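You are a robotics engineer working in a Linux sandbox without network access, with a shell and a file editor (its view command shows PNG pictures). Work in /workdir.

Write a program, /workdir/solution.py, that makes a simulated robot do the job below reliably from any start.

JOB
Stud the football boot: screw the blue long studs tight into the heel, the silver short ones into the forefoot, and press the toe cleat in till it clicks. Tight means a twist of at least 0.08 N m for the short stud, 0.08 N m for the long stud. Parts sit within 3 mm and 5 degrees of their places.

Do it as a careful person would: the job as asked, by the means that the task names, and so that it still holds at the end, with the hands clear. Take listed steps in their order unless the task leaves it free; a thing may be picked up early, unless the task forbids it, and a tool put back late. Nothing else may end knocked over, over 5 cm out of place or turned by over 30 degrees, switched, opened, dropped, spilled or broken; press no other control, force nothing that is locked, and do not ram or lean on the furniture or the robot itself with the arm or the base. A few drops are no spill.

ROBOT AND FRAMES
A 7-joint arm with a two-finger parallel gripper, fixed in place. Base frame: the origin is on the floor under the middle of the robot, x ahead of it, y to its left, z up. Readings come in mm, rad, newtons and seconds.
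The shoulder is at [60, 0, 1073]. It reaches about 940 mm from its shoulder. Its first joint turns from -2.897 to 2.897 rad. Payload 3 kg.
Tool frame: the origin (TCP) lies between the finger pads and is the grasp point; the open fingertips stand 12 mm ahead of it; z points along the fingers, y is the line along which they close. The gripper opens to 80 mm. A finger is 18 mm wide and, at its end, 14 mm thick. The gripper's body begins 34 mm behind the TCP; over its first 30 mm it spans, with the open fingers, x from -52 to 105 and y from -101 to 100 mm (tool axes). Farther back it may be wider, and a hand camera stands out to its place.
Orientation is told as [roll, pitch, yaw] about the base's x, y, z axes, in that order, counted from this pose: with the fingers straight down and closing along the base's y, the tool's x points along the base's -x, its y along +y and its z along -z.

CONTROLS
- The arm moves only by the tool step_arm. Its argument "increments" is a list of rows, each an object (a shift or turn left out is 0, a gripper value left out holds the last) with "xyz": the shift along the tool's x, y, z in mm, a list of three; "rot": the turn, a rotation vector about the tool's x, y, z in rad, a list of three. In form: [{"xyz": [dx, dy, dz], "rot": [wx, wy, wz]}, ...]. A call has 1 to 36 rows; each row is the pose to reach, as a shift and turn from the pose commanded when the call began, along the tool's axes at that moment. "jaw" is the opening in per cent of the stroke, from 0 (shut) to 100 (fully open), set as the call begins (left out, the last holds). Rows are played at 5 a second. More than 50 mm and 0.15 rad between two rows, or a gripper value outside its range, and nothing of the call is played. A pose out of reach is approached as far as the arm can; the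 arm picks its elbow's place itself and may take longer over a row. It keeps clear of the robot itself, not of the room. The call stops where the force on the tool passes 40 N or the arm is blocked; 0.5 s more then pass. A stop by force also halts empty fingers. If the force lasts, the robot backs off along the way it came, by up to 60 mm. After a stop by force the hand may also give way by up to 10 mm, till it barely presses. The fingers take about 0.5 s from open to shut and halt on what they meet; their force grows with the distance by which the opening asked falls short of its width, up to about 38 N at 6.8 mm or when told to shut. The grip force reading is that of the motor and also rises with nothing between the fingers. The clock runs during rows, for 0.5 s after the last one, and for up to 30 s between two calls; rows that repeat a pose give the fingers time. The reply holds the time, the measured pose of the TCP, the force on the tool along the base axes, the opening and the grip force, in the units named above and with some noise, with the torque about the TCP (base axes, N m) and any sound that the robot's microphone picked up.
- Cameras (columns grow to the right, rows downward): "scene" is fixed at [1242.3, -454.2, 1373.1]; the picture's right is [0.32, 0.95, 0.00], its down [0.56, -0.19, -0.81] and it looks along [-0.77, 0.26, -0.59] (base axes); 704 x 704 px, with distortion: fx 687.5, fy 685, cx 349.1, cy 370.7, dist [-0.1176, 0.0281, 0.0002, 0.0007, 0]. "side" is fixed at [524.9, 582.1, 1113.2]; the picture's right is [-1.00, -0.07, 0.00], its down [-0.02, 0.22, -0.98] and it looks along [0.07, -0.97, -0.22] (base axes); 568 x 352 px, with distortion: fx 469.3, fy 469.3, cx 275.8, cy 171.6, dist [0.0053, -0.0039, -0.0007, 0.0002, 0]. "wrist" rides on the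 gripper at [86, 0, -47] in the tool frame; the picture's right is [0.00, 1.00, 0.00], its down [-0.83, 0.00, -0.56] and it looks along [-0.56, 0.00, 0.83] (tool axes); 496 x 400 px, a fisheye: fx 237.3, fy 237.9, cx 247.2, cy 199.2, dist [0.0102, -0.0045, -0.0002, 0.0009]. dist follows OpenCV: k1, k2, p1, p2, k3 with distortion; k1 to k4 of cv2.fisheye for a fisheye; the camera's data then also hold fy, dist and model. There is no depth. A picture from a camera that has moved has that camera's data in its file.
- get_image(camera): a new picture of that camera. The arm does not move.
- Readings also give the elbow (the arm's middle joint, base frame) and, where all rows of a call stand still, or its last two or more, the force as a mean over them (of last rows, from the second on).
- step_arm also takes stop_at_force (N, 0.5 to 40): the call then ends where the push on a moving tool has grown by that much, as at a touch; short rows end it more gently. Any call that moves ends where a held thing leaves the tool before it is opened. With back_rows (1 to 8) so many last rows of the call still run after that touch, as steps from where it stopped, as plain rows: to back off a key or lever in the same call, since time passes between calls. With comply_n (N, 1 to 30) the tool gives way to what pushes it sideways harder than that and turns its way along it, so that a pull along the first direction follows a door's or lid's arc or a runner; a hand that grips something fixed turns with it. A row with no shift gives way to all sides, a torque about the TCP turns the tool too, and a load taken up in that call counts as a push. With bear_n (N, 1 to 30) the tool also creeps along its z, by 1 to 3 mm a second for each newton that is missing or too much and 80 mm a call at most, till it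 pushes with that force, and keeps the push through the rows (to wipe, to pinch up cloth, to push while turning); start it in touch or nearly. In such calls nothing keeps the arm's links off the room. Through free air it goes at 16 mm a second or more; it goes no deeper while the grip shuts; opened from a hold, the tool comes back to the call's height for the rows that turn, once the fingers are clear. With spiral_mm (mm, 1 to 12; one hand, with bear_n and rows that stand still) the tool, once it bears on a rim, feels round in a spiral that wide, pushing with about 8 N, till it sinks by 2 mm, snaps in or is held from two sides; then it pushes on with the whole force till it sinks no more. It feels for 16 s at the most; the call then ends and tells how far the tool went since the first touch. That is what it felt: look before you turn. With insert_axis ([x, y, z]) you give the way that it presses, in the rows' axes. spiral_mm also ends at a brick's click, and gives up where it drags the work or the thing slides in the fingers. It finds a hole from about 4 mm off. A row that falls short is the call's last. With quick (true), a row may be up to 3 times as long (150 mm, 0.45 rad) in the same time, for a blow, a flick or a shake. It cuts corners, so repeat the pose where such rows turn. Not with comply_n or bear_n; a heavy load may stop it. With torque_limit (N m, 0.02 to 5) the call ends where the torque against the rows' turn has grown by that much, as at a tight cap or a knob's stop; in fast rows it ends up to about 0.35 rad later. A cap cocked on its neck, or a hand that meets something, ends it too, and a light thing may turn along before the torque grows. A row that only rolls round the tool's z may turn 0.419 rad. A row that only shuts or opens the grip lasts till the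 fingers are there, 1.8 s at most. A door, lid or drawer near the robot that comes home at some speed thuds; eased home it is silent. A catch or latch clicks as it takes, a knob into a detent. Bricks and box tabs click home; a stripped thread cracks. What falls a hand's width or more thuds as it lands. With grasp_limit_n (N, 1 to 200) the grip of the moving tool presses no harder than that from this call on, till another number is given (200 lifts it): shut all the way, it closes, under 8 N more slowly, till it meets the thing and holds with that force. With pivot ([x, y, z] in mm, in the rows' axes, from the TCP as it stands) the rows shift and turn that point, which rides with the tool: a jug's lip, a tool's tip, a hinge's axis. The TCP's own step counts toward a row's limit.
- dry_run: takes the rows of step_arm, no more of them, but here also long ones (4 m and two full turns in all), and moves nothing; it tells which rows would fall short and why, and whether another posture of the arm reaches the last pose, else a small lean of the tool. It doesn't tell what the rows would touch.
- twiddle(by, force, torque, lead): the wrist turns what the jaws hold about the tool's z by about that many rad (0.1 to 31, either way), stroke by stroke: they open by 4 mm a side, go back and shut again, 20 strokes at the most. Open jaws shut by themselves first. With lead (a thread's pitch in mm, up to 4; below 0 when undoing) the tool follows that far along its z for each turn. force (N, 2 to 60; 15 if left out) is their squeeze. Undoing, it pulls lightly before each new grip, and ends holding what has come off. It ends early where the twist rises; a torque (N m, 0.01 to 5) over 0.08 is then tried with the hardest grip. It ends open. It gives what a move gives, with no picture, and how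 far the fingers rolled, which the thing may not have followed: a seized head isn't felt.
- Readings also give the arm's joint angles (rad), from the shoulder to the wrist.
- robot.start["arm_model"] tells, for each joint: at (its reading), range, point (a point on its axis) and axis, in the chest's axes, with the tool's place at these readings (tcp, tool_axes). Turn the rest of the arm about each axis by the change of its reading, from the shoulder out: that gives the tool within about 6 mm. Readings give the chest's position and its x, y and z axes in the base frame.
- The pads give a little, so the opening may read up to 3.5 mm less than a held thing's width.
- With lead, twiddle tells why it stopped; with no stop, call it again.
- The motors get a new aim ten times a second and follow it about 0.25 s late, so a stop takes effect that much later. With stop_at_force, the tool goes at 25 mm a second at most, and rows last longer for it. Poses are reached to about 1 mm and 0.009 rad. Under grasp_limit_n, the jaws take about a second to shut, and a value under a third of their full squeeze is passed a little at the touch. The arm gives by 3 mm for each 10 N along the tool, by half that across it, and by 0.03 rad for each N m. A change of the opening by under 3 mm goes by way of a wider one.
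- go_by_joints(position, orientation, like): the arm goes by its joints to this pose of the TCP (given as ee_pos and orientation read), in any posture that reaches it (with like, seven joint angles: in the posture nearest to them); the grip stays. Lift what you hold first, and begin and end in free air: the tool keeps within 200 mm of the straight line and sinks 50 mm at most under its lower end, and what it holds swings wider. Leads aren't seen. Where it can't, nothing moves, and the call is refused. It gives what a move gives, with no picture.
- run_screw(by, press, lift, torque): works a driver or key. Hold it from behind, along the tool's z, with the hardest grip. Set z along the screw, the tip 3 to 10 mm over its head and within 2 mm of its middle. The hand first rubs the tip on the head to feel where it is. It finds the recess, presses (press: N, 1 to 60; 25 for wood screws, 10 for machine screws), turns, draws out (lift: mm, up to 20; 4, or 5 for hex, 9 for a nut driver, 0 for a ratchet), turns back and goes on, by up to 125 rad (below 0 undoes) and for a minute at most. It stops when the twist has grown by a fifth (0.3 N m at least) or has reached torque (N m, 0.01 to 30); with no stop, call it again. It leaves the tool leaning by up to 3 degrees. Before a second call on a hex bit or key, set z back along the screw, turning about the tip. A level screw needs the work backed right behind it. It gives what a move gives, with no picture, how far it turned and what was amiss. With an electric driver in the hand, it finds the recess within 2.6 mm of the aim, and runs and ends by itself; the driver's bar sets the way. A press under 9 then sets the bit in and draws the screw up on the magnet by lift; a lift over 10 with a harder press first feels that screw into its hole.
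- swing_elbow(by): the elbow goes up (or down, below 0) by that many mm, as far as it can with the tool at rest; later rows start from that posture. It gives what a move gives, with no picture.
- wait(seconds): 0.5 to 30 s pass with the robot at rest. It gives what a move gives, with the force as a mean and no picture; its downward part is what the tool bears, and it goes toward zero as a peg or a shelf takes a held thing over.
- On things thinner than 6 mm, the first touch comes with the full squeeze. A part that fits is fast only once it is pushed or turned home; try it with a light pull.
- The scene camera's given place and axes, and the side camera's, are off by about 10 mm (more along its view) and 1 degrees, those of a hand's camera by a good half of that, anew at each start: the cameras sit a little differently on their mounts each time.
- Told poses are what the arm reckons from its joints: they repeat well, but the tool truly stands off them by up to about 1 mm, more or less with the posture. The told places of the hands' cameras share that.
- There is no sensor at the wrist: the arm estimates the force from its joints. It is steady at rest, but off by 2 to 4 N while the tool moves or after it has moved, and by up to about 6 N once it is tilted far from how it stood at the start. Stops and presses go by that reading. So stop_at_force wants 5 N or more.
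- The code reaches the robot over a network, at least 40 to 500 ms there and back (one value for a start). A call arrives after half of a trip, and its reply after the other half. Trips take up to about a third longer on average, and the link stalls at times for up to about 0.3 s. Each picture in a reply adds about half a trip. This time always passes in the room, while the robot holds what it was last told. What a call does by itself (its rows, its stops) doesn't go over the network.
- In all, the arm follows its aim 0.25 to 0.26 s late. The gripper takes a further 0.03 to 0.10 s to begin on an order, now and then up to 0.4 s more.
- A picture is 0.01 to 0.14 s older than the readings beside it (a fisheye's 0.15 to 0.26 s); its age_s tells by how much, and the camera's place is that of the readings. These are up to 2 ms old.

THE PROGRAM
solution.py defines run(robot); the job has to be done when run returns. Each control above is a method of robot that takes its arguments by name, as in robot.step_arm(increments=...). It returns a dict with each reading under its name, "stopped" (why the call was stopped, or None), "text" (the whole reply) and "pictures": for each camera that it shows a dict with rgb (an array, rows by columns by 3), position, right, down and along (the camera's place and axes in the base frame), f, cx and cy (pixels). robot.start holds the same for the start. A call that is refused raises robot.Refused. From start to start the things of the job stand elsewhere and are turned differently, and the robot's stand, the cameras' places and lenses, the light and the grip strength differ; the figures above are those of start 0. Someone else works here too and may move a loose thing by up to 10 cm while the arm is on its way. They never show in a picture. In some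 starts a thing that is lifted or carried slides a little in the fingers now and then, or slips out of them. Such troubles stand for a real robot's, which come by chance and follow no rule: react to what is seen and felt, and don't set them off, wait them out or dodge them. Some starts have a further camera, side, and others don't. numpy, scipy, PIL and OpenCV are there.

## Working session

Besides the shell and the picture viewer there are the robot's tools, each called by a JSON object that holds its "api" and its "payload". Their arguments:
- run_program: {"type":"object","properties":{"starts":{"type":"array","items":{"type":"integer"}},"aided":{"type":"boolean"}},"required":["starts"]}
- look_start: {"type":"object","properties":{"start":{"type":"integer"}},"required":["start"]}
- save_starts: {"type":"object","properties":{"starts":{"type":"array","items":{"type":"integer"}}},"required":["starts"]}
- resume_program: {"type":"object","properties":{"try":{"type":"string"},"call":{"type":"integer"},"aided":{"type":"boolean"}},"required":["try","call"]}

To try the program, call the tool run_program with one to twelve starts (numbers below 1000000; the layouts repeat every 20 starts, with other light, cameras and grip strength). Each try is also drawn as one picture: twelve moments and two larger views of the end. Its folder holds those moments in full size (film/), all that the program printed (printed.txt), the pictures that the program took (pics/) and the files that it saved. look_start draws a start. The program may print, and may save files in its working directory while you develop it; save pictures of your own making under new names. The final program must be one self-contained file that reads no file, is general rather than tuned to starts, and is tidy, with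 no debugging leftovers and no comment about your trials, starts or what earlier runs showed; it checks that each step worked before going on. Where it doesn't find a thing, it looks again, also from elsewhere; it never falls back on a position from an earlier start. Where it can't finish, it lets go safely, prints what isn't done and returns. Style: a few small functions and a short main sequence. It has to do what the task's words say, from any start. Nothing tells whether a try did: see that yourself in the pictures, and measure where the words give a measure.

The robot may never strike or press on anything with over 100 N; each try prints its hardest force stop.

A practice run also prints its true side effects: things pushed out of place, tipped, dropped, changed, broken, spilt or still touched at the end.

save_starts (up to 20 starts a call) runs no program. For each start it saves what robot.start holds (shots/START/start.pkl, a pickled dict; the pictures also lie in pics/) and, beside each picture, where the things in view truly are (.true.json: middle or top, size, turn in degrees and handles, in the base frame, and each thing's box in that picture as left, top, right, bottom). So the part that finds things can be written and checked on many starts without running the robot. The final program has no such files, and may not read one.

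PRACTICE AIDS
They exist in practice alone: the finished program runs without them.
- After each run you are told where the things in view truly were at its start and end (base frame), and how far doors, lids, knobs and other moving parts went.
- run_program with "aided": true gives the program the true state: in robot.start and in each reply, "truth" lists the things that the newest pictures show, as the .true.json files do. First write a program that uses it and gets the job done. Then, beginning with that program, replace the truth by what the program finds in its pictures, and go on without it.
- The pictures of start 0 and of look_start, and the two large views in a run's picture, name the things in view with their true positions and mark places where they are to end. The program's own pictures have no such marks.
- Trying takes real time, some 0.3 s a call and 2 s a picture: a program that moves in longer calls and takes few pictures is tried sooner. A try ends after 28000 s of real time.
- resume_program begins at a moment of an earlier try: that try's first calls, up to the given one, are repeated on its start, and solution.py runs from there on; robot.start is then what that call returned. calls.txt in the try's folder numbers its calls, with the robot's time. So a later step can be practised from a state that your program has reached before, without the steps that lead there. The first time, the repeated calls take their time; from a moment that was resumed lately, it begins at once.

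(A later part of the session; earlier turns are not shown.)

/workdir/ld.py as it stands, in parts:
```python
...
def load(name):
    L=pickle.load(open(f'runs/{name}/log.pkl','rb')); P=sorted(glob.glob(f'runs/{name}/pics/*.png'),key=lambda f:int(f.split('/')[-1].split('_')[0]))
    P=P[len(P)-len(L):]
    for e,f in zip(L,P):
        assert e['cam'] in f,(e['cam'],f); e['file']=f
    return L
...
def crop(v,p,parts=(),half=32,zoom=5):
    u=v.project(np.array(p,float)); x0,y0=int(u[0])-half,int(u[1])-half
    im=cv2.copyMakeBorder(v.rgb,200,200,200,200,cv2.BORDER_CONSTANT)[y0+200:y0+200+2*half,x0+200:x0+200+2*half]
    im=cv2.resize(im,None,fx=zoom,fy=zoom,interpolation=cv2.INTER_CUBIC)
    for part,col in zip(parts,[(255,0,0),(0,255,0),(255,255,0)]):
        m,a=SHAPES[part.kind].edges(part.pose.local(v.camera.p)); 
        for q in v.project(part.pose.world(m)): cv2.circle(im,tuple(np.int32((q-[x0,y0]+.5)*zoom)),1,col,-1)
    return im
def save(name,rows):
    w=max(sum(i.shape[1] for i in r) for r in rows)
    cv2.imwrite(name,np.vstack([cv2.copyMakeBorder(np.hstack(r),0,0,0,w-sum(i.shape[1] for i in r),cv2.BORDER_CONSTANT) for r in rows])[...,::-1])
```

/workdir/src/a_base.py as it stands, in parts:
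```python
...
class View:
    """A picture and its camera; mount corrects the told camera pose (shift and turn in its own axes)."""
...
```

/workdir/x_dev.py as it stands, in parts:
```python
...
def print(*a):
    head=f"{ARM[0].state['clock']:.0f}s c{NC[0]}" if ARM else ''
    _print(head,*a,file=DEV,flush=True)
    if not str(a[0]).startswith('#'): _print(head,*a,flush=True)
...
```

```bash
cd /workdir && cat src/c_parts.py src/d_bench.py src/e_plan.py
```

```text
# ---------------------------------------------------------------- the studs and the cleat

FOOT = 9.5  # from a part's origin, where it is held, down to the end of its pin or tongue
Part = namedtuple('Part', 'kind tilt pose floor score fit')


def ring(height, radius, half_x=0., half_y=0., n=24):
    angles = (np.arange(n) + .5) * 2 * np.pi / n
    x, y = np.cos(angles), np.sin(angles)
    return np.c_[radius * x + half_x * np.sign(x), radius * y + half_y * np.sign(y), np.full(n, height - FOOT)]


class Shape:
    """Convex pieces, each spanned by rings, and the tilts in degrees at which the whole can rest."""

    def __init__(self, rests, *pieces):
        self.rests, self.corners = rests, np.vstack([np.vstack(rings) for rings in pieces])
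        hulls, bits = [ConvexHull(np.vstack(rings)) for rings in pieces], []
        self.faces = [np.unique(hull.equations.round(6), axis=0) for hull in hulls]
        for piece, hull in enumerate(hulls):
            for (i, corner), j in np.ndenumerate(hull.neighbors):
                left, right = hull.equations[[i, j], :3]
                if j > i and left @ right < .9995:
                    a, b = hull.points[np.delete(hull.simplices[i], corner)]
                    n = int(np.linalg.norm(b - a) / 1.5) + 1
                    bits += [(a + (b - a) * (k + .5) / n, (b - a) / n, left, right, piece) for k in range(n)]
        self.middle, self.along, self.left, self.right, self.piece = map(np.array, zip(*bits))
        self.sharp = (self.left * self.right).sum(1) < .87

    def edges(self, eye):
        """Middles and extents of the bits of edge that show from a place."""
        left, right = self.left @ eye > 0, self.right @ eye > 0
        shown = np.flatnonzero((left != right) | left & right & self.sharp)
        for piece, faces in enumerate(self.faces):
            slope = faces[:, :3] @ eye + 1e-9
            meets = -(self.middle[shown] @ faces[:, :3].T + faces[:, 3] + .02) / slope
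            missed = np.maximum(meets[:, slope < 0].max(1), 0) > meets[:, slope > 0].min(1)
            shown = shown[missed | (self.piece[shown] == piece)]
        return self.middle[shown], self.along[shown]

    def resting(self, tilt, heading, point):
        R = turn(heading * UP) @ turn([0, rad(tilt), 0])
        return Pose(point - (self.corners @ R[2]).min() * UP, R)


def stud(length, lying):
    return Shape((0, 40, 90, lying, 180), [ring(0, 2.4, n=12), ring(5.5, 2.4, n=12)],
                 [ring(5.5, 9.24, n=6), ring(13.5, 9.24, n=6)], [ring(13.5, 7.9), ring(length, 5)])


SHAPES = {'long stud': stud(23.5, 107), 'short stud': stud(18.5, 122), 'toe cleat': Shape(
    (0, 90, 180), [ring(0, 1.5, .7, 8.9, 16), ring(1.2, 1.8, 1, 9.2, 16), ring(6, 1.8, 1, 9.2, 16)],
    [ring(6, 3.3, 2.7, 10.7, 16), ring(15, 3.3, 2.7, 10.7, 16), ring(20, .5, 2.7, 10.5, 16)])}


def match(shape, pose, views, shifts, floor=-np.inf):
    """The best of a grid of shifts by the pictures' edges: its score, its score per pixel and the pose."""
    total = length = 0
    for view in views:
        middle, along = shape.edges(pose.local(view.camera.p))
        middle, along = pose.world(middle), along @ pose.R.T
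        start, end = (view.project((middle + half * along)[middle[:, 2] > floor]) for half in (-.5, .5))
        pixels, angle = (start + end) / 2, 2 * bearing((end - start).T)
        crowd = np.exp(-((pixels[:, None] - pixels) ** 2).sum(2) / 8) * np.cos(angle[:, None] - angle).clip(0)
        weight = gap(start, end) / np.maximum(1, crowd @ gap(start, end) / 5)
        moves = view.project(pose.p + shifts.reshape(-1, 1, 3)) - view.project(pose.p)
        edges = cv2.remap(view.edges, np.float32(pixels + moves), None, cv2.INTER_LINEAR)
        agree = (-edges[..., 0] * np.cos(angle) - edges[..., 1] * np.sin(angle)).clip(-.5, 1.6)
        score = ((agree - .45) @ weight).reshape(shifts.shape[:2])
        total, length = total + (score + cv2.dilate(score, np.ones((3, 3)))) / 2, length + weight.sum()
    return total.max(), total.max() / length + .45, pose.shifted(shifts.reshape(-1, 3)[total.argmax()])


def fit_part(kind, tilt, point, views, floor):
    """The part of this kind and tilt, with its lowest point near the given one, that fits the pictures best."""
    shape = SHAPES[kind]
    headings = rad(np.arange(0, 360 if tilt % 180 else 180 if kind == 'toe cleat' else 60, 12))
    for shifts in (grid(7, 7, 1), grid(1.4, 1.4, .35)):
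        (score, fit, pose), heading = max(
            ((match(shape, shape.resting(tilt, h, point), views, shifts, floor - .2), h) for h in headings),
            key=lambda found: found[0][0])
        point, headings = level(pose.p, point[2]), heading + rad(np.arange(-9, 10, 3))
    return Part(kind, tilt, pose, floor, score, fit)


def ring_fit(view, points, block, boot):
    """How much like the middle of a part each point of a level grid looks, leaving out the block and the boot."""
    rays = points - view.camera.p
    base, top, upper, sole = (beyond(pose, halves, points + rays * (z - points[..., 2:]) / rays[..., 2:])
                              for pose, halves, heights in ((block, BLOCK_HALVES, (TABLE, BLOCK_TOP)),
                                                            (boot, BOOT.halves, (SOLE - 70, SOLE))) for z in heights)
    edges = edge_field(view.warp(points), .8, 2.5, .012)
    edges[(abs(top) < 2) | (abs(np.minimum(base, top)) < 2)] = 0
    hidden = ~view.sees(points) | (view.camera.p[2] > SOLE) & (np.minimum(upper, sole) < 12)
    return np.ma.array(outline_fit(edges, [(0, 0, r, r, r) for r in (6, 7.5, 9, 10.5)], 1), mask=hidden)


def spot_parts(views, block, boot, centre, radius):
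    """What may be parts, best first; till seen from close by, each counts as an upright stud of its colour."""
    points = grid(radius + 15, radius + 15, 1) + level(centre, TABLE + FOOT)
    fits = np.ma.array([[ring_fit(view, points + z * UP, block, boot) for view in views] for z in (0, 14)])
    fits = (fits.count(1) > 1) * fits.mean(1).filled(0)
    raised = beyond(block, BLOCK_HALVES, points) < 0
    score, points[raised, 2] = np.where(raised, fits[1], fits[0]), TABLE + FOOT + 14
    peaks = (score == cv2.dilate(score, np.ones((13, 13)))) & (score > .17) & (gap(points, centre) < radius)
    parts = []
    for point, value in zip(points[peaks], score[peaks]):
        _, green, blue = np.median([view.warp(point + grid(4, 4, 2)).mean((0, 1))
                                    for view in views if view.sees(point)] or [np.zeros(3)], 0) + 20
        kind = 'long stud' if blue > 1.16 * green else 'short stud'
        print('#hue', round(value, 2), round(blue / green, 2)) if value > .3 else 0
        parts.append(Part(kind, 0, Pose(point, np.eye(3)), point[2] - FOOT, value, None))
    return sorted(parts, key=lambda part: -part.score)


def identify(spot, views, block):
    """The part that best explains close views of a spot: on the table, on the block or in one of its holes."""
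    point = spot.pose.p
    views, outside = [view for view in views if view.sees(point)], beyond(block, BLOCK_HALVES, point)
    floors = [floor for floor, there in ((TABLE, outside > -4), (BLOCK_TOP, outside < 4)) if there]
    guesses = [(kind, tilt, floor, floor) for floor in floors
               for kind in SHAPES if (kind == 'long stud') == (spot.kind == 'long stud')
               for tilt in SHAPES[kind].rests]
    if gap(block.world(HOLES), point).min() < 7:
        guesses.append((spot.kind, 0, BLOCK_TOP - 5.5, BLOCK_TOP))
    if gap(block.world(BLOCK_SLOT), point) < 12:
        guesses.append(('toe cleat', 0, BLOCK_TOP + 1, BLOCK_TOP + 7))
    return max((fit_part(kind, tilt, level(point, foot), views, floor) for kind, tilt, foot, floor in guesses),
               key=lambda part: part.score)


# ---------------------------------------------------------------- keeping clear of what is on the table

def box(x, y, z, step):
    return np.array(list(product(*(np.linspace(a, b, int((b - a) / step) + 2) for a, b in (x, y, z)))))


FINGER = np.vstack([box((-9, 9), (0, 14), (-10, 12), 4), box((-9, 9), (0, 26), (-34, -10), 8)])
HAND = np.vstack([box((-26, 26), (-102, 102), (-100, -36), 14), box((-52, -20), (-20, 20), (-85, -45), 14),
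                  box((20, 100), (-22, 22), (-90, -50), 14), box((-65, 65), (-65, 65), (-260, -100), 28)])
BALL = np.array([unit(corner) for corner in box((-1, 1), (-1, 1), (-1, -.01), .6)])
CHART_CORNER, CHART_SIZE = np.array([-1100, -1200]), 2400


def body(pose, opening):
    """Points all over the fingers, the hand, the wrist and the forearm."""
    finger = FINGER + [0, opening / 2, 0]
    wrist, hinge, elbow, _ = posture(pose)
    return np.vstack([pose.world(np.vstack([finger, finger * [1, -1, 1], HAND])),
                      *(wrist + side * hinge + 60 * BALL for side in (-70, 70)),
                      *(point + 85 * BALL for point in np.linspace(wrist, elbow, 6))])


def cells(points):
    return np.int32(points[..., :2] - CHART_CORNER + .5).clip(0, CHART_SIZE - 1)


def map_table(views, block, boot):
    """Points of bare table with how far it stays bare round them, and the outlines of the clutter on it."""
    points = grid(560, 560, 5) + level((block.p + boot.p) / 2, TABLE)
    hues = np.ma.array([np.diff(np.log(view.warp(points, cv2.blur(view.rgb, (3, 3))) + 20.)) for view in views],
                       mask=[np.dstack([~view.sees(points)] * 2) for view in views])
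    from_block, from_boot = beyond(block, BLOCK_HALVES, points), beyond(boot, BOOT_HALVES, points)
    votes = abs(hues - np.ma.median(hues[:, abs(from_block - 60) < 30].reshape(-1, 2), 0)).max(3) < .09
    share = votes.mean(0).filled(0)
    seen = (votes.count(0) > 1) & (gap(points, points.mean((0, 1))) < 560)
    plain = cv2.morphologyEx(np.uint8(seen & (share > .7)), cv2.MORPH_OPEN, np.ones((9, 9)))
    _, labels = cv2.connectedComponents(plain | (from_boot < 100) | (from_block < 50))
    frame = cv2.minAreaRect(np.argwhere(plain & (labels == labels.flat[from_block.argmin()]))[:, ::-1])
    inside = cv2.fillConvexPoly(np.zeros_like(plain), np.int32(cv2.boxPoints(frame)), 1)
    bare = cv2.medianBlur(np.uint8(seen & (share > .3) | (from_block < 30)), 5)
    clutter = inside & seen & ~bare & (from_boot > 60)
    outlines, _ = cv2.findContours(cv2.morphologyEx(clutter, cv2.MORPH_OPEN, np.ones((5, 5))),
                                   cv2.RETR_EXTERNAL, cv2.CHAIN_APPROX_SIMPLE)
    room = 5 * cv2.distanceTransform(bare & inside, cv2.DIST_L2, 5)
    return points[::3, ::3][room[::3, ::3] > 38], [points[line[:, 0, 1], line[:, 0, 0]] for line in outlines]


class Bench:
    """What is known of the things on the table, and the moves that depend on it."""

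    def __init__(self, arm):
        self.arm, self.parts, self.fitted, self.failed, self.holding = arm, [], [], [], None
        self.boot, views = calibrate(arm)
        self.block, above = find_oblong(arm, BLOCK, self.boot.p)
        self.bare, self.clutter = map_table(views + above, self.block, self.boot)
        self.note_parts(above, self.block.p)

    def find_boot(self):
        boot, _ = find_oblong(self.arm, BOOT)
        if gap(boot.world(SEATS), self.boot.world(SEATS)).max() > 3:
            self.boot = boot
            self.chart()

    def survey(self, centre=None):
        """Looks the table over anew, round the block or round another place."""
        if centre is None:
            self.block, views = find_oblong(self.arm, BLOCK, self.boot.p)
            self.note_parts(views, self.block.p)
        else:
            self.note_parts(look_down(self.arm, centre), centre)

    def note_parts(self, views, centre, radius=260):
        """Replaces what was known of the parts round a place by what the pictures show."""
        self.parts = [part for part in self.parts if gap(part.pose.p, centre) > radius]
        self.chart()
        self.parts += [spot for spot in spot_parts(views, self.block, self.boot, centre, radius)
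                       if self.height(spot.pose.p) < SOLE and gap(self.bare, spot.pose.p).min() < 55]
        print('#survey', ' '.join(f'{s.kind[0]}{s.score:.2f}@{s.pose.p[0]:.0f},{s.pose.p[1]:.0f}' for s in self.parts if s.score > .2))
        self.chart()

    def doubt(self, grip):
        """A surcharge on grips much like those that have failed."""
        return sum(gap(grip.pose.p, pose.p) < 15 and np.trace(grip.pose.R.T @ pose.R) > 2.9 for pose in self.failed) / 2

    def chart(self, without=()):
        """Draws how high things stand over the table, a cell to the millimetre."""
        corners = np.array([[-1, -1, 0], [1, -1, 0], [1, 1, 0], [-1, 1, 0]])
        things = [(self.block.world(corners * [*BLOCK_HALVES, 0]), BLOCK_TOP + 1, 1),
                  (self.block.world(corners * [6, 15, 0] + BLOCK_SLOT), BLOCK_TOP + 7, 1),
                  (self.boot.world(corners * [*BOOT_HALVES, 0]), SOLE + 2, 12)]
        things += [(outline, TABLE + 230, 50) for outline in self.clutter]
        for part in self.parts + self.fitted:
            if not any(part is other for other in without) and (part.fit or part.score > .22):
                points = part.pose.world(SHAPES[part.kind].corners)
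                things.append((points[ConvexHull(points[:, :2]).vertices], points[:, 2].max() + 2, 1 if part.fit else 8))
        self.heights = np.zeros((CHART_SIZE, CHART_SIZE), np.uint8)
        for outline, top, rim in sorted(things, key=lambda thing: thing[1]):
            cv2.fillPoly(self.heights, [cells(outline)], round(top - TABLE))
            cv2.polylines(self.heights, [cells(outline)], True, round(top - TABLE), rim)

    def height(self, points):
        return TABLE + self.heights[cells(points)[..., 1], cells(points)[..., 0]]

    def clash(self, pose, opening, margin):
        """How far the arm would have to rise from a pose to be clear of everything by a margin sideways."""
        points = body(pose, opening)
        return max((self.height(points + shift) - points[:, 2]).max() for shift in margin * ring(FOOT, 1, n=6))

    def allows(self, pose, opening, margin):
        return posture(pose)[3] and self.clash(pose, opening, margin) < 0

    def travel(self, goal, **args):
        """Takes the hand to a pose, or as near over it as is clear: upright on the way, and over what is between."""
        arm = self.arm
        upright = [within_reach(Pose(p, tool(bearing(R[:, 0])))) for p, R in (arm.pose, goal)]
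        poses = arm.path(*upright, goal)
        opening = max(arm.width, .8 * args.get('jaw', 0))
        heights = np.array([p[2] + max(self.clash(Pose(p, R), opening, 10) + 18, 0) for p, R in poses])
        apart = abs(np.subtract.outer(*[np.arange(len(poses))] * 2))
        heights = (heights - 25 * (apart - 1).clip(0)).max(1)
        poses = [within_reach(Pose(level(p, z), R)) for (p, R), z in zip(poses, heights)]
        if arm.follow(arm.path(Pose(level(arm.pose.p, heights[0]), arm.pose.R)) + poses, **args) \
                or arm.miss(poses[-1]) > 12:
            raise Trouble('the arm did not get where it was sent')
        if arm.state['elbow'][2] < posture(arm.pose)[2][2] - 20:
            arm.call('swing_elbow', by=200)

    def look_round(self, point, ahead, z):
        """Pictures of a point from three sides."""
        rolls, views = (-80, 40, 160), []
        for roll in rolls if self.arm.state['joint angles'][6] > -.7 else rolls[::-1]:
            self.travel(over(point, roll, ahead, z), jaw=100)
            views.append(self.arm.look())
        return views

    def inspect(self, point):
        """Looks closely at a place and works out which parts lie there, and how."""
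        views = self.look_round(point, 25, TABLE + 70)
        if beyond(self.block, BLOCK_HALVES, point) < 50:
            block, score = fit_oblong(views, BLOCK, self.block, np.arange(-3, 3.1, .75))
            print('#block', round(score, 2), (block.p - self.block.p).round(1))
            if score < .25:
                raise Trouble('the block is not where it was')
            self.block = block
        found = []
        spots = spot_parts(views, self.block, self.boot, point, 55)
        print('#spots', [(s.kind[0], round(float(s.score), 2)) for s in spots])
        for spot in spots[:6]:
            if all(gap(spot.pose.p, part.pose.p) > 13 for part in found):
                part = identify(spot, views, self.block)
                print('#seen', part.kind, part.tilt, part.pose.p.round(1), round(part.score), round(part.fit, 2))
                found += [part] if part.fit > .58 else []
        self.parts = found + [part for part in self.parts if gap(part.pose.p, point) > 48
                              and all(gap(part.pose.p, other.pose.p) > 14 for other in found)]
        self.chart()
        return found


# ---------------------------------------------------------------- choosing a grip

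PITCHES = np.arange(-32, 53, 2)  # degrees that the hand can lean on the table
MOVES_LEFT = {0: 1, 40: 2, 90: 2.4, 107: 3, 122: 3, 180: 3.6}  # by a part's tilt
# A grip that is not for fitting the part says at which pitch to put it down, and at which tilt it will rest.
Grip = namedtuple('Grip', 'pose width opening release rest')


def put_down(part, R):
    """What is left to do, the best pitch and the resting tilt for a part that is taken with the hand so turned."""
    axis = R.T @ part.pose.R[:, 2]
    tilts = np.degrees(np.arccos((np.sin(rad(PITCHES)) * axis[0] - np.cos(rad(PITCHES)) * axis[2]).clip(-1, 1)))
    return min((MOVES_LEFT[rest] + abs(tilt - rest) / 25 + (pitch / 160) ** 2, pitch, rest)
               for rest in SHAPES[part.kind].rests for pitch, tilt in zip(PITCHES, tilts) if abs(tilt - rest) < 8)


def least_depth(height, pitch, ahead):
    """How far along the fingers a point at this height has to lie for their tips to be off the ground."""
    return 12 - (height - 9 * abs(np.sin(rad(pitch))) - ahead * np.sin(rad(pitch))) / np.cos(rad(pitch))


def ways_to_grip(part, block):
    """Yields grips with what they cost: mostly the moves that are then left till the part is fitted."""
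    shape, cleat = SHAPES[part.kind], part.kind == 'toe cleat'
    all_round = not cleat and part.tilt % 180 == 0
    own = bearing(part.pose.R[:, 1]) - np.pi / 2
    for swing, pitch in product(range(0, 360, 10), (0, -10, 10, -20, 20, -26, 30, -32, 36, 40, 44, 48, 52)):
        heading = rad(swing) + (bearing(block.R[:, 0]) if all_round else own)
        R = tool(heading, rad(pitch))
        if part.tilt and (all_round or swing % 180 == 0):
            cost, release, rest = put_down(part, R)
        else:
            cost, release, rest = MOVES_LEFT[part.tilt], pitch, part.tilt
        skew = abs(np.cos(3 * (heading - own))) / 20 if all_round else abs(np.sin(2 * (heading - own))) / 2
        across = shape.corners @ part.pose.R.T @ R[:, 1]
        ways = []
        for ahead in (0, -1.5, 1.5, -3, 3, -6.5, 6.5):
            depth = max(least_depth(part.pose.p[2] - part.floor - .7, pitch, ahead),
                        least_depth(shape.resting(rest, 0, 0).p[2] + .5, release, ahead), 5)
            ways += [(cost, ahead, depth, release) for depth in {depth, max(depth, 10)} if depth < 11]
            if part.tilt == pitch == 0 and (swing % 180 == 90 if cleat else ahead == 0):
                ways.append((0, ahead, 10, None))
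        for (cost, ahead, depth, release), spare in product(ways, (10, 5)):
            pose = Pose(part.pose.p - R @ [ahead, -(across.max() + across.min()) / 2, depth], R)
            yield (cost + skew + (pitch / 160) ** 2 + (depth / 20) ** 2 + (ahead / 10) ** 2 + .5 / spare,
                   Grip(pose, np.ptp(across), np.ptp(across) + spare, release, rest))


def choose_grip(bench, part):
    """The cheapest grip that is clear; failing that, one that may nudge the neighbours."""
    ways = sorted(((cost + extra + bench.doubt(grip), margin, grip) for cost, grip in ways_to_grip(part, bench.block)
                   for margin, extra in ((3.5, 0), (2.2, .2), (1, 1.4))), key=lambda way: way[0])
    for ignored in ([part], bench.parts):
        bench.chart(ignored)
        for cost, margin, grip in ways:
            if bench.allows(grip.pose, grip.opening, margin):
                print('#grip', round(cost, 2), 'margin', margin, 'angles', np.degrees(tool_angles(grip.pose.R)).round(),
                      'in hand', grip.pose.local(part.pose.p).round(1), 'open', grip.opening.round(1), 'release', grip.release)
                bench.chart()
                return grip
    bench.failed.append(part.pose)
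    raise Trouble(f'there is no way to take hold of a {part.kind}')


def choose_station(bench, part, grip):
    """The hand's pose for putting a part down near by, on bare table and with room for the next grip."""
    held = grip.pose.inside(part.pose)
    bench.chart([part])
    next_grips = (((0, PITCHES[0]), (180, PITCHES[-1])) if grip.rest >= 90
                  else ((0, 0), (180, 0)) if grip.rest else ((90, 0), (-90, 0)))
    for margin in (15, 6):
        for spot in sorted(bench.bare, key=lambda point: gap(point, part.pose.p)):
            if gap(spot, SHOULDER) > 775 or bench.height(spot + grid(35, 35, 5)).max() > TABLE:
                continue
            for heading in azimuth(spot) + rad([-70, -90, 80, -50, 100, -30, -110, 60, 120, 180, 150, 210]):
                R = tool(heading, rad(grip.release))
                lying = R @ held.R
                pose = Pose(spot - (SHAPES[part.kind].corners @ lying[2]).min() * UP - R @ held.p, R)
                again = spot + 16 * UP + 10 * unit(level(spot - SHOULDER, 0))
                if bench.allows(pose.shifted(2 * UP), grip.opening, margin) and any(
                        bench.allows(Pose(again, tool(bearing(lying[:, 1]) + rad(swing - 90), rad(pitch))), 40, margin)
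                        for swing, pitch in next_grips):
                    bench.chart()
                    return pose
    raise Trouble(f'there is no room to put a {part.kind} down')
```

```bash
cd /workdir && cat src/f_job.py; cat x_dev.py ed.py chk.py lg.sh ld.py
```

```text
# ---------------------------------------------------------------- fetching a part

def search(bench, kind, least):
    """Looks closely at the likely spots, easiest first, till one holds a part of this kind."""
    def effort(part):
        failures = sum(gap(part.pose.p, pose.p) < 15 for pose in bench.failed)
        return failures + (MOVES_LEFT[part.tilt] if part.fit else 5.5 - 8 * min(part.score, .55))

    for _ in range(10):
        likely = [part for part in bench.parts if part.kind == kind and part.fit or not part.fit
                  and part.score > least and (part.kind == 'long stud') == (kind == 'long stud')]
        if not likely:
            break
        guess = min(likely, key=effort).pose.p
        found = [part for part in bench.inspect(guess) if part.kind == kind and gap(part.pose.p, guess) < 30]
        if found:
            return min(found, key=lambda part: gap(part.pose.p, guess))


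def locate(bench, kind):
    """A part of this kind, seen just now; where there is none, the table is looked over anew."""
    part = search(bench, kind, .22)
    for share, least in ((0, .21), (.5, .22), (1, .22), (0, .17), (-.4, .2), (1.4, .2)):
        if not part:
            bench.survey(bench.block.p + share * (bench.boot.p - bench.block.p) if share else None)
            part = search(bench, kind, least)
    if not part:
        raise Lost(f'no {kind} is to be found')
    return part


def lower(arm, goal, slack):
    """Lowers the hand to a pose; tells whether it came to rest on something no more than slack above it."""
    for _ in range(3):
        start = arm.pose.p[2]
        arm.touch(Pose(level(goal.p, min(goal.p[2] + slack + 3, start)), goal.R), 4)
        if arm.pose.p[2] < goal.p[2] + slack + 4:
            return arm.touch(goal)
    raise Trouble('the hand met something on its way down')


def take(bench, part, grip):
    """Picks a part up; returns its pose in the hand."""
    arm, pose = bench.arm, grip.pose
    bench.travel(pose.shifted(15 * UP), jaw=grip.opening / .8)
    arm.settle(Pose(level(pose.p, arm.pose.p[2]), pose.R))
    bench.failed.append(pose)
    tips = pose.world(FINGER)[:, 2].min() - part.floor
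    if tips < 1 and lower(arm, pose.shifted(-3 * UP), 5) or tips >= 1 and lower(arm, pose, 2):
        print('#touched', (arm.pose.p - pose.p).round(1))
        pose = Pose(level(pose.p, arm.pose.p[2] + .7), pose.R)
    arm.settle(pose)
    held = arm.pose.inside(part.pose)
    arm.jaws(0)
    print('#width', arm.width, 'expected', grip.width.round(1), 'force', arm.state['gripper_force'])
    if not 9 < arm.width < grip.width + 3:
        raise Trouble(f'the fingers missed the {part.kind}')
    bench.failed.pop()
    bench.parts = [other for other in bench.parts if other is not part]
    bench.holding = part, grip
    bench.chart()
    arm.rise(25)
    return held


def set_down(bench, pose):
    """Puts the held part down and notes where it should be."""
    arm, (part, grip) = bench.arm, bench.holding
    bench.travel(pose.shifted(15 * UP))
    arm.settle(Pose(level(pose.p, arm.pose.p[2]), pose.R))
    touched = lower(arm, pose.shifted(-4 * UP), 8)
    print('#set down', touched, (arm.pose.p - pose.p).round(1), arm.width)
    arm.rise(.4)
    arm.jaws(arm.width + 9)
    bench.holding = None
    bench.parts.append(part._replace(pose=pose.carrying(grip.pose.inside(part.pose)), tilt=0, floor=TABLE))
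    bench.chart()
    arm.rise(30)


def fetch(bench, kind):
    """Ends with a part of this kind upright in the fingers, after turning or moving it on the table as needed."""
    for _ in range(8):
        part = locate(bench, kind)
        grip = choose_grip(bench, part)
        if grip.release is None:
            return take(bench, part, grip)
        station = choose_station(bench, part, grip)
        take(bench, part, grip)
        set_down(bench, station)
    raise Trouble(f'the {kind} would not stand up')


# ---------------------------------------------------------------- fitting it

def seat_pose(bench, seat, foot):
    """The hand's pose with the held part's foot on its seat, leaning no more than the reach asks."""
    target = bench.boot.world(SEATS[seat])
    outward = unit(level(target - SHOULDER, 0))
    headings = bearing(bench.boot.R[:, 1]) + rad([0, 180]) if STEPS[seat] == 'toe cleat' else [bearing(-outward)]
    for lean, heading in product(rad(np.arange(10)), headings):
        R = turn(lean * np.cross(outward, UP)) @ tool(heading)
        pose = Pose(target - R @ foot, R)
        if posture(pose.shifted(20 * UP))[3]:
            return pose
    raise Lost('the boot is out of reach')


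def see_seat(view, boot, seat):
    """How far from its expected place a socket or the slot is seen, and how clearly."""
    plane = grid(30, 30, .5) + SEATS[seat]
    outline = SLOT if STEPS[seat] == 'toe cleat' else SOCKET
    point, score = summit(outline_fit(plane_edges(view, boot.world(plane), .5), outline, .5), plane, SEATS[seat], 9)
    return boot.R @ (point - SEATS[seat]), score


def offer(bench, seat, held):
    """Sets the held part's foot on its seat."""
    arm, foot = bench.arm, np.array([held.p[0], 0, held.p[2] + FOOT])
    pose = seat_pose(bench, seat, foot)
    bench.travel(pose.shifted(20 * UP))
    arm.settle(pose.shifted(18 * UP))
    off, score = see_seat(arm.look(), bench.boot, seat)
    print('#seat', seat, (off @ pose.R).round(1), round(score, 2), 'lean', np.degrees(np.arccos(-pose.R[2, 2])).round())
    if score < .3:
        raise Trouble(f'the seat for the {STEPS[seat]} is not where it was')
    bench.boot, pose = bench.boot.shifted(off), pose.shifted(off)
    if not lower(arm, pose.shifted(-8 * UP), 11):
        raise Trouble(f'the {STEPS[seat]} did not meet the boot')
    print('#contact', ((arm.pose.p - pose.p) @ pose.R).round(1))
    return pose


def screw_in(bench, pose):
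    arm = bench.arm
    if bench.holding:
        reply = arm.call('step_arm', increments=[{}] * 3, bear_n=7, spiral_mm=5)
        print('#spiral', ((arm.pose.p - pose.p) @ pose.R).round(1), reply['stopped'])
        if 'sank' not in (reply['stopped'] or ''):
            raise Trouble('the stud did not find its socket')
        bench.holding = None
        if gap(arm.pose.p, pose.p) > 2:
            arm.jaws(arm.width + 6)
            arm.settle(Pose(level(pose.p, arm.pose.p[2]), pose.R))
    for torque in (.15, .15, .15, .14, .12, .12, .1):
        reply = arm.call('twiddle', by=15, lead=.8, torque=torque)
        print('#twiddle', reply['fingers rolled'], reply.get('strokes'), ((arm.pose.p - pose.p) @ pose.R).round(1), reply['stopped'])
        if 'torque asked for' in (reply['stopped'] or ''):
            if abs(reply['fingers rolled']) < 2:
                return
        elif reply['stopped']:
            break
    raise Trouble('the stud did not screw tight')


def press_in(bench, pose):
    arm = bench.arm
    arm.jaws(0)
    for force, feel in ((8, dict(spiral_mm=4)), (16, {}), (26, {})):
        reply = arm.call('step_arm', increments=[{}] * 8, bear_n=force, **feel)
        print('#press', force, reply.get('heard'), ((arm.pose.p - pose.p) @ pose.R).round(1), reply['stopped'])
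        if not reply['stopped']:
            arm.rise(.3 * force)
        if reply.get('heard'):
            bench.holding = None
            arm.jaws(arm.width + 10)
            return
    raise Trouble('the cleat did not click')


def look_at_seat(bench, seat):
    """The part that stands on a seat, if there is one, and how far it is from home."""
    kind, point = STEPS[seat], bench.boot.world(SEATS[seat])
    bench.arm.rise(30)
    views = bench.look_round(point, 25, SOLE + 65)
    tries = [(fit_part(kind, 0, point + (proud - 5.7) * UP, views, point[2]), proud) for proud in (-1.5, 0, 1.5, 3, 4.5)]
    print('#seated', [(round(part.score), round(float(part.fit), 2)) for part, _ in tries], (tries[1][0].pose.p - point).round(1))
    part, proud = max(tries, key=lambda found: found[0].score)
    return (part, proud) if part.fit > .58 else (None, np.inf)


def take_on_seat(bench, seat, proud):
    """Sets the open fingers round a part that stands on its seat."""
    pose = seat_pose(bench, seat, np.array([0, 0, 10 + FOOT])).shifted((proud - 5.7) * UP)
    bench.travel(pose.shifted(20 * UP), jaw=35)
    lower(bench.arm, pose, 1)
    return pose


def let_go(bench):
    """Leaves the fingers empty and clear."""
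    arm = bench.arm
    if bench.holding and arm.width > 5 and not arm.follow(arm.path(arm.pose.shifted(25 * UP)), stop_at_force=12):
        part, grip = bench.holding
        as_it_was = grip._replace(release=np.degrees(tool_angles(grip.pose.R)[1]), rest=part.tilt)
        set_down(bench, choose_station(bench, part, as_it_was))
    bench.holding = None
    arm.jaws(max(arm.width, 20) + 5)
    arm.rise(30)


def fit(bench, seat):
    """Fetches a part and fits it; after trouble, it looks at how things stand and goes on from there."""
    kind, arm, offered = STEPS[seat], bench.arm, False
    for attempt in range(14):
        try:
            part = None
            if attempt:
                let_go(bench)
                place = arm.pose.p
                if offered:
                    bench.find_boot()
                    part, proud = look_at_seat(bench, seat)
                if not part:
                    bench.survey(place if gap(place, bench.block.p) > 150 else None)
            if part:
                pose = take_on_seat(bench, seat, proud)
            else:
                offered = False
                held = fetch(bench, kind)
                offered = True
                pose = offer(bench, seat, held)
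            (press_in if kind == 'toe cleat' else screw_in)(bench, pose)
            part, proud = look_at_seat(bench, seat)
            if proud > 2:
                raise Trouble(f'the {kind} is not home')
            return bench.fitted.append(part)
        except Trouble as trouble:
            print(f'Trying again: {trouble}.')
            print('#', arm.state['ee_pos'], arm.state['gripper_width'], arm.state['stopped'])
    raise Lost(f'the {kind} would not go in')


def get_ready(arm):
    for last in (False, False, True):
        try:
            arm.clear()
            arm.move(Pose(SHOULDER + 550 * unit(level(arm.pose.p - SHOULDER, 0)), arm.pose.R))
            arm.call('swing_elbow', by=200)
            return Bench(arm)
        except Trouble as trouble:
            print('#', trouble)
            if last:
                raise


def run(robot):
    arm, bench, done = Arm(robot), None, 0
    try:
        bench = get_ready(arm)
        for seat in range(len(STEPS)):
            fit(bench, seat)
            bench.chart()
            done += 1
        print('The boot is studded.')
    except (Trouble, Lost, robot.Refused) as trouble:
        print(f'Not done: {", ".join(STEPS[done:])} ({trouble}).')
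    with suppress(Trouble, robot.Refused):
        if bench and bench.holding:
            let_go(bench)
        arm.clear()


# ---- dev logging
import pickle,time,sys,resource
LOG=[]; _print=print; ARM=[]; DEV=open('dev.txt','w'); NC=[0]; EXTRA={}
def print(*a):
    head=f"{ARM[0].state['clock']:.0f}s c{NC[0]}" if ARM else ''
    _print(head,*a,file=DEV,flush=True)
    if not str(a[0]).startswith('#'): _print(head,*a,flush=True)
_call=Arm.call
def call(self,control,**args):
    if not ARM: ARM.append(self)
    NC[0]+=1
    r=_call(self,control,**args)
    if r.get('heard'): print('#heard',r['heard'])
    if r['stopped'] and ('stop_at_force' not in args or 'left' in r['stopped']) and control!='twiddle' and 'spiral_mm' not in args: print('#stopped',r['stopped'][:80],r['ee_pos'],r['gripper_width'])
    return r
Arm.call=call
def look(self,camera='wrist'):
    NC[0]+=1
    r=self.robot.get_image(camera=camera); pic=r['pictures'][camera]
    v=View(pic,self.mount) if camera=='wrist' else View(pic)
    f=sys._getframe(1)
    LOG.append(dict(pic={**pic,'rgb':None},cam=camera,pose=tuple(self.pose),mount=self.mount,truth=r.get('truth'),width=self.width,call=NC[0],who=f.f_code.co_name+'/'+f.f_back.f_code.co_name,extra=EXTRA.copy()))
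    return v
Arm.look=look
_take=take
def take(bench,part,grip):
    held=_take(bench,part,grip); EXTRA.update(held=tuple(held),kind=part.kind,boot=tuple(bench.boot),block=tuple(bench.block),release=grip.release); bench.arm.look(); return held
_run=run
def run(robot):
    t=time.time()
    try: _run(robot)
    finally: pickle.dump(LOG,open('log.pkl','wb')); print('real',round(time.time()-t),'cpu',round(time.process_time()),'MB',resource.getrusage(0).ru_maxrss//1024)
def sub(f,a,b):
    f='src/'+{'a':'a_base','b':'b_find','c':'c_parts','d':'d_bench','e':'e_plan','f':'f_job'}[f]+'.py'
    s=open(f).read(); assert s.count(a)==1,(f,s.count(a),a); open(f,'w').write(s.replace(a,b))
def between(f,a,b,new):
    f='src/'+{'a':'a_base','b':'b_find','c':'c_parts','d':'d_bench','e':'e_plan','f':'f_job'}[f]+'.py'
    s=open(f).read(); i=s.index(a); j=s.index(b,i) if b else len(s); open(f,'w').write(s[:i]+new+s[j:])
# poor man's undefined-name check
import ast,sys,builtins,symtable
src=open('solution.py').read(); top=symtable.symtable(src,'s','exec')
g={s.get_name() for s in top.get_symbols() if s.is_assigned() or s.is_imported() or s.is_namespace()}|set(dir(builtins))
used=set()
def walk(t):
    for s in t.get_symbols():
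        if s.is_referenced() and (s.is_global() or t is top):
            used.add(s.get_name())
            if s.get_name() not in g: print('undefined',s.get_name(),'in',t.get_name())
    for c in t.get_children(): walk(c)
walk(top); print('unused',sorted(g-used-set(dir(builtins))))
print('long lines',[i+1 for i,l in enumerate(src.split('\n')) if len(l)>120 and "print('#" not in l][:20])
#!/bin/bash
# lg.sh run_start from_call to_call
awk -v a=$2 -v b=$3 '{c=substr($2,2)+0} c>=a && c<=b' runs/$1/dev.txt | grep -Ev '#(hue|spots|oblong|block)' | awk '!/#seen/ || $NF>0.5' | sed -e 's/stopped in row [0-9]*: //' -e 's/; the commanded.*one//' -e 's/the twist at the wrist rose to the torque asked for/TORQ/' -e 's/  */ /g' | cut -d' ' -f2- | cut -c1-${4:-150}
import pickle,glob,json
from lib import *
def load(name):
    L=pickle.load(open(f'runs/{name}/log.pkl','rb')); P=sorted(glob.glob(f'runs/{name}/pics/*.png'),key=lambda f:int(f.split('/')[-1].split('_')[0]))
    P=P[len(P)-len(L):]
    for e,f in zip(L,P):
        assert e['cam'] in f,(e['cam'],f); e['file']=f
    return L
def V(e,mount=None):
    return View({**e['pic'],'rgb':cv2.imread(e['file'])[...,::-1].copy()},(e['mount'] if mount is None else mount) if e['cam']=='wrist' else np.zeros(6))
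def at(L,call,n=3):
    i=max(i for i,e in enumerate(L) if e['call']<=call); return L[i-n+1:i+1]
def near(e,p,names=STEPS):
    return min((t for t in e['truth'] if t['name'] in names),key=lambda t:np.linalg.norm(np.array(t['centre'])[:2]-np.array(p)[:2]))
def crop(v,p,parts=(),half=32,zoom=5):
    u=v.project(np.array(p,float)); x0,y0=int(u[0])-half,int(u[1])-half
    im=cv2.copyMakeBorder(v.rgb,200,200,200,200,cv2.BORDER_CONSTANT)[y0+200:y0+200+2*half,x0+200:x0+200+2*half]
    im=cv2.resize(im,None,fx=zoom,fy=zoom,interpolation=cv2.INTER_CUBIC)
    for part,col in zip(parts,[(255,0,0),(0,255,0),(255,255,0)]):
        m,a=SHAPES[part.kind].edges(part.pose.local(v.camera.p)); 
        for q in v.project(part.pose.world(m)): cv2.circle(im,tuple(np.int32((q-[x0,y0]+.5)*zoom)),1,col,-1)
    return im
def save(name,rows):
    w=max(sum(i.shape[1] for i in r) for r in rows)
    cv2.imwrite(name,np.vstack([cv2.copyMakeBorder(np.hstack(r),0,0,0,w-sum(i.shape[1] for i in r),cv2.BORDER_CONSTANT) for r in rows])[...,::-1])
```

```bash
cd /workdir && ls runs/028_start80 | head -20; tail -22 runs/028_start80/dev.txt | grep -v '#hue' | cut -c1-220; tail -32 runs/028_start80/calls.txt | cut -c1-260
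```

```text
calls.txt
dev.txt
film
film.png
log.pkl
pics
printed.txt
solution.py
738s c193 #grip 0.31 margin 3.5 angles [120.   0.  -0.] in hand [ 0. -0. 10.] open 26.5 release None
759s c201 #width 15.1 expected 16.5 force 29.0
767s c208 #seat 2 [ 1.4 -0.4 -0. ] 0.75 lean 0.0
771s c210 #contact [-0.8  0.4 -0.8]
775s c211 #spiral [-0.8  0.4 -0.7] stopped in row 3: it sank and bears again, or is held from two sides; the commanded pose is now the measured one
834s c212 #twiddle 14.992 7 [0.9 0.3 3.5] None
883s c213 #twiddle 14.992 6 [0.6 0.2 6.7] None
926s c214 #twiddle 7.592 5 [0.7 0.2 6.9] the twist at the wrist rose to the torque asked for
937s c215 #twiddle 0.035 2 [0.6 0.4 6.7] the twist at the wrist rose to the torque asked for
952s c222 #seated [(221, 0.83), (199, 0.79), (134, 0.64), (15, 0.47), (39, 0.5)] [-0.4 -1.   3.8]
968s c228 #block 0.54 [-2.2 -0.4  0. ]
968s c228 #spots [('s', 0.86), ('s', 0.25)]
968s c228 #seen short stud 180 [ 637.7 -545.7  729. ] 347 0.94
968s c228 #seen toe cleat 90 [ 675.7 -537.7  725.9] -112 0.29
968s c228 #grip 3.12 margin 3.5 angles [31. 52. -0.] in hand [-1.5  0.   8.5] open 22.5 release -32
993s c236 #touched [ 0.9 -0.2 -0.7]
996s c239 #stopped stopped in row 1: the force on the tool passed its limit at 40 N (the readings a [632.2, -549.2, 734.7] 23.0
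996s c239 Trying again: the arm did not get where it was sent.
996s c239 # [632.2, -549.2, 734.7] 23.0 stopped in row 1: the force on the tool passed its limit at 40 N (the readings are from after the stop); the commanded pose is now the measured one
1003s c245 Not done: short stud, short stud, short stud, toe cleat (row 1 steps farther than a row can; nothing moved).
1003s c245 real 1666 cpu 80 MB 193
213 883.1 s twiddle
214 926.2 s twiddle
215 937.0 s twiddle
216 938.1 s step_arm
217 942.2 s step_arm
218 942.4 s get_image
219 947.3 s step_arm
220 947.5 s get_image
221 952.3 s step_arm
222 952.5 s get_image
223 958.3 s step_arm
224 958.5 s get_image
225 963.4 s step_arm
226 963.6 s get_image
227 968.5 s step_arm
228 968.7 s get_image
229 978.9 s step_arm
230 984.0 s step_arm
231 985.0 s step_arm
232 985.9 s step_arm
233 986.8 s step_arm
234 987.8 s step_arm
235 989.9 s step_arm
236 992.8 s step_arm
237 993.7 s step_arm
238 994.6 s step_arm
239 995.8 s step_arm
240 996.9 s step_arm
241 998.1 s step_arm
242 1000.2 s step_arm
243 1000.4 s get_image
244 1003.1 s step_arm
```

```bash
cd /workdir && grep -h -B3 -A1 'left the tool' runs/02[5-8]_*/dev.txt | grep -v '#hue' | cut -c1-170; echo; grep -h '#heard' runs/028_*/dev.txt | cut -d' ' -f3- | sort | uniq -c; grep -h '#twiddle' runs/028_start9[456]/dev.txt | sed -e 's/the twist at the wrist rose to the torque asked for/TORQ/' | cut -d' ' -f4- | head -30
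```

```text
1458s c280 #grip 0.35 margin 3.5 angles [125.  -0.  -0.] in hand [ 0. -0. 10.] open 28.3 release None
1486s c290 #width 17.5 expected 18.3 force 24.1
1492s c293 #heard thud
1492s c293 #stopped stopped in row 17: the held thing left the tool; the commanded pose is now the m [492.6, -487.0, 899.7] 0.0
1492s c293 Trying again: the arm did not get where it was sent.
1492s c293 # [492.6, -487.0, 899.7] 0.0 stopped in row 17: the held thing left the tool; the commanded pose is now the measured one
1514s c308 #oblong [ 432.8 -441.6  865. ] 0.5
--
125s c48 #touched [ 0.1 -0.3  4.9]
128s c51 #width 15.1 expected 18.0 force 41.0
134s c54 #heard thud, thud
134s c54 #stopped stopped in row 17: the held thing left the tool; the commanded pose is now the m [335.2, 580.5, 897.8] 0.0
134s c54 Trying again: the arm did not get where it was sent.
134s c54 # [335.2, 580.5, 897.8] 0.0 stopped in row 17: the held thing left the tool; the commanded pose is now the measured one
156s c69 #oblong [374.6 642.1 865. ] 0.7
--
1234s c385 #grip 1.64 margin 3.5 angles [-69. -32.  -0.] in hand [ 0. -0.  9.] open 28.5 release 52
1255s c392 #touched [-0.1 -0.3 -1.2]
1259s c396 #width 17.2 expected 18.5 force 41.3
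1265s c399 #stopped stopped in row 22: the held thing left the tool; the commanded pose is now the m [755.6, 241.6, 754.9] 0.0
1265s c399 Trying again: the arm did not get where it was sent.
1265s c399 # [755.6, 241.6, 754.9] 0.0 stopped in row 22: the held thing left the tool; the commanded pose is now the measured one

      6 #heard pop
     12 #heard snap
      1 #heard thud
      1 #heard thud, thud
14.992 7 [ 0.1 -0.3  1.1] None
14.992 6 [ 0.3 -0.4  1.5] None
7.679 6 [ 0.5 -0.4  2. ] TORQ
2.723 3 [ 0.1 -0.5  1.2] TORQ
1.501 3 [0.7 0.2 0.5] TORQ
14.992 7 [-0.7 -0.1  0.5] None
14.992 6 [-0.1 -0.7  2. ] None
7.697 5 [ 0.1 -1.2  1.8] TORQ
3.299 6 [-0.7 -0.8 -6.5] TORQ
0.367 1 [ -0.1  -1.  -11.3] the grip shut on nothing
2.583 6 [-1.6 -0.4 -3.1] TORQ
8.604 6 [ -1.1  -0.3 -17.2] the grip shut on nothing
0.035 2 [ 0.3 -0.3 -0.6] TORQ
14.992 7 [ 0.9 -0.1  0.8] None
14.992 6 [ 1.3 -0.5  2.1] None
7.575 6 [ 1.2 -0.3  3. ] TORQ
5.096 9 [ 1.3 -0.4  2.4] TORQ
3.159 8 [ 1.1 -0.4  1. ] TORQ
2.688 4 [ 1.7  0.6 -5.8] the grip shut on nothing
0.035 2 [-0.2 -0.2  0. ] TORQ
14.992 7 [ 1.  -0.1  1. ] None
14.992 6 [ 0.8 -0.3  3. ] None
7.575 6 [ 1.1 -0.3  3.3] TORQ
4.049 7 [0.5 0.  2.6] TORQ
2.967 6 [ 1.  -0.1  2.5] TORQ
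2.077 5 [ 0.6 -0.1  2.1] TORQ
2.094 5 [ 0.5 -0.6  1.7] TORQ
1.065 3 [ 1.4  0.8 -0.7] TORQ
14.992 7 [ 0.9 -0.7  2.9] None
14.992 6 [0.6 0.  3.6] None
```

```bash
cd /workdir && grep -h -B2 'left the tool' runs/*_start81/printed.txt | cut -c1-200 | head -20; cat > z.py <<'E'
from ld import *
import sys
ims=[]
for s in (0,2,4,6,7,9,10,12):
    d=pickle.load(open(f'shots/{s}/start.pkl','rb'))
    for cam in ('side',):
        if cam in d['pictures']:
            t=json.load(open(glob.glob(f'shots/{s}/pics/*{cam}*.true.json')[0])); t=t if isinstance(t,list) else t.get('things',t)
            b=[x for x in t if 'boot' in x['name']]
            if b:
                v=View(d['pictures'][cam]); print(s,b[0]); ims.append(crop(v,b[0]['centre'],half=80,zoom=3))
save('v/a.png',[ims[:3],ims[3:6]] if len(ims)>3 else [ims])
E
python3 z.py
```

```text
114s c54 #touched [ 0.1 -0.  -0.4]
118s c58 #width 17.2 expected 18.5 force 44.1
125s c62 #stopped stopped in row 1: the held thing left the tool; the commanded pose is now the measured one [675.4, 103.5, 756.0] 0.0
--
chest position: [0.0, -0.0, 1073.0]
chest axes: [[1.0, 0.0, 0.0], [0.0, 1.0, 0.0], [0.0, 0.0, 1.0]]
stopped in row 1: the held thing left the tool; the commanded pose is now the measured one
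--
476s c145 #grip 0.31 margin 3.5 angles [-4.  0. -0.] in hand [ 0. -0. 10.] open 26.6 release None
498s c153 #width 15.2 expected 16.6 force 43.7
502s c156 #stopped stopped in row 13: the held thing left the tool; the commanded pose is now the measured one [607.3, 208.6, 816.6] 0.0
--
chest position: [0.0, 0.1, 1073.0]
chest axes: [[1.0, 0.0001, -0.0001], [-0.0001, 1.0, 0.0], [0.0001, 0.0, 1.0]]
stopped in row 13: the held thing left the tool; the commanded pose is now the measured one
--
627s c210 #touched [-0.   0.5 -0.3]
631s c214 #width 17.6 expected 18.5 force 44.6
635s c217 #stopped stopped in row 12: the held thing left the tool; the commanded pose is now the measured one [681.7, 95.6, 758.2] 0.0
--
0 {'name': 'football boot', 'centre': [746.0, -48.0, 792.0], 'size': [269.0, 130.0, 145.0], 'yaw': -103.0, 'tilt': 0, 'foot_top_z': [720.0, 865.0], 'box': [80, 213, 231, 353]}
2 {'name': 'football boot', 'centre': [433.0, -441.0, 792.0], 'size': [269.0, 130.0, 145.0], 'yaw': -41.0, 'tilt': 0, 'foot_top_z': [720.0, 865.0], 'box': [244, 163, 355, 243]}
4 {'name': 'football boot', 'centre': [553.0, -14.0, 792.0], 'size': [269.0, 130.0, 145.0], 'yaw': -136.0, 'tilt': 0, 'foot_top_z': [720.0, 865.0], 'box': [266, 147, 362, 228]}
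6 {'name': 'football boot', 'centre': [26.0, 728.0, 792.0], 'size': [269.0, 130.0, 145.0], 'yaw': 38.0, 'tilt': 0, 'foot_top_z': [720.0, 865.0], 'box': [301, 140, 408, 222]}
7 {'name': 'football boot', 'centre': [715.0, 93.0, 792.0], 'size': [269.0, 130.0, 145.0], 'yaw': -116.0, 'tilt': 0, 'foot_top_z': [720.0, 865.0], 'box': [235, 233, 375, 353]}
9 {'name': 'football boot', 'centre': [35.0, 710.0, 792.0], 'size': [269.0, 130.0, 145.0], 'yaw': 129.0, 'tilt': 0, 'foot_top_z': [720.0, 865.0], 'box': [166, 226, 273, 353]}
10 {'name': 'football boot', 'centre': [501.0, 426.0, 792.0], 'size': [269.0, 130.0, 145.0], 'yaw': -138.0, 'tilt': 0, 'foot_top_z': [720.0, 865.0], 'box': [265, 155, 362, 222]}
12 {'name': 'football boot', 'centre': [572.0, 524.0, 792.0], 'size': [269.0, 130.0, 145.0], 'yaw': 105.0, 'tilt': 0, 'foot_top_z': [720.0, 865.0], 'box': [278, 163, 326, 237]}
```

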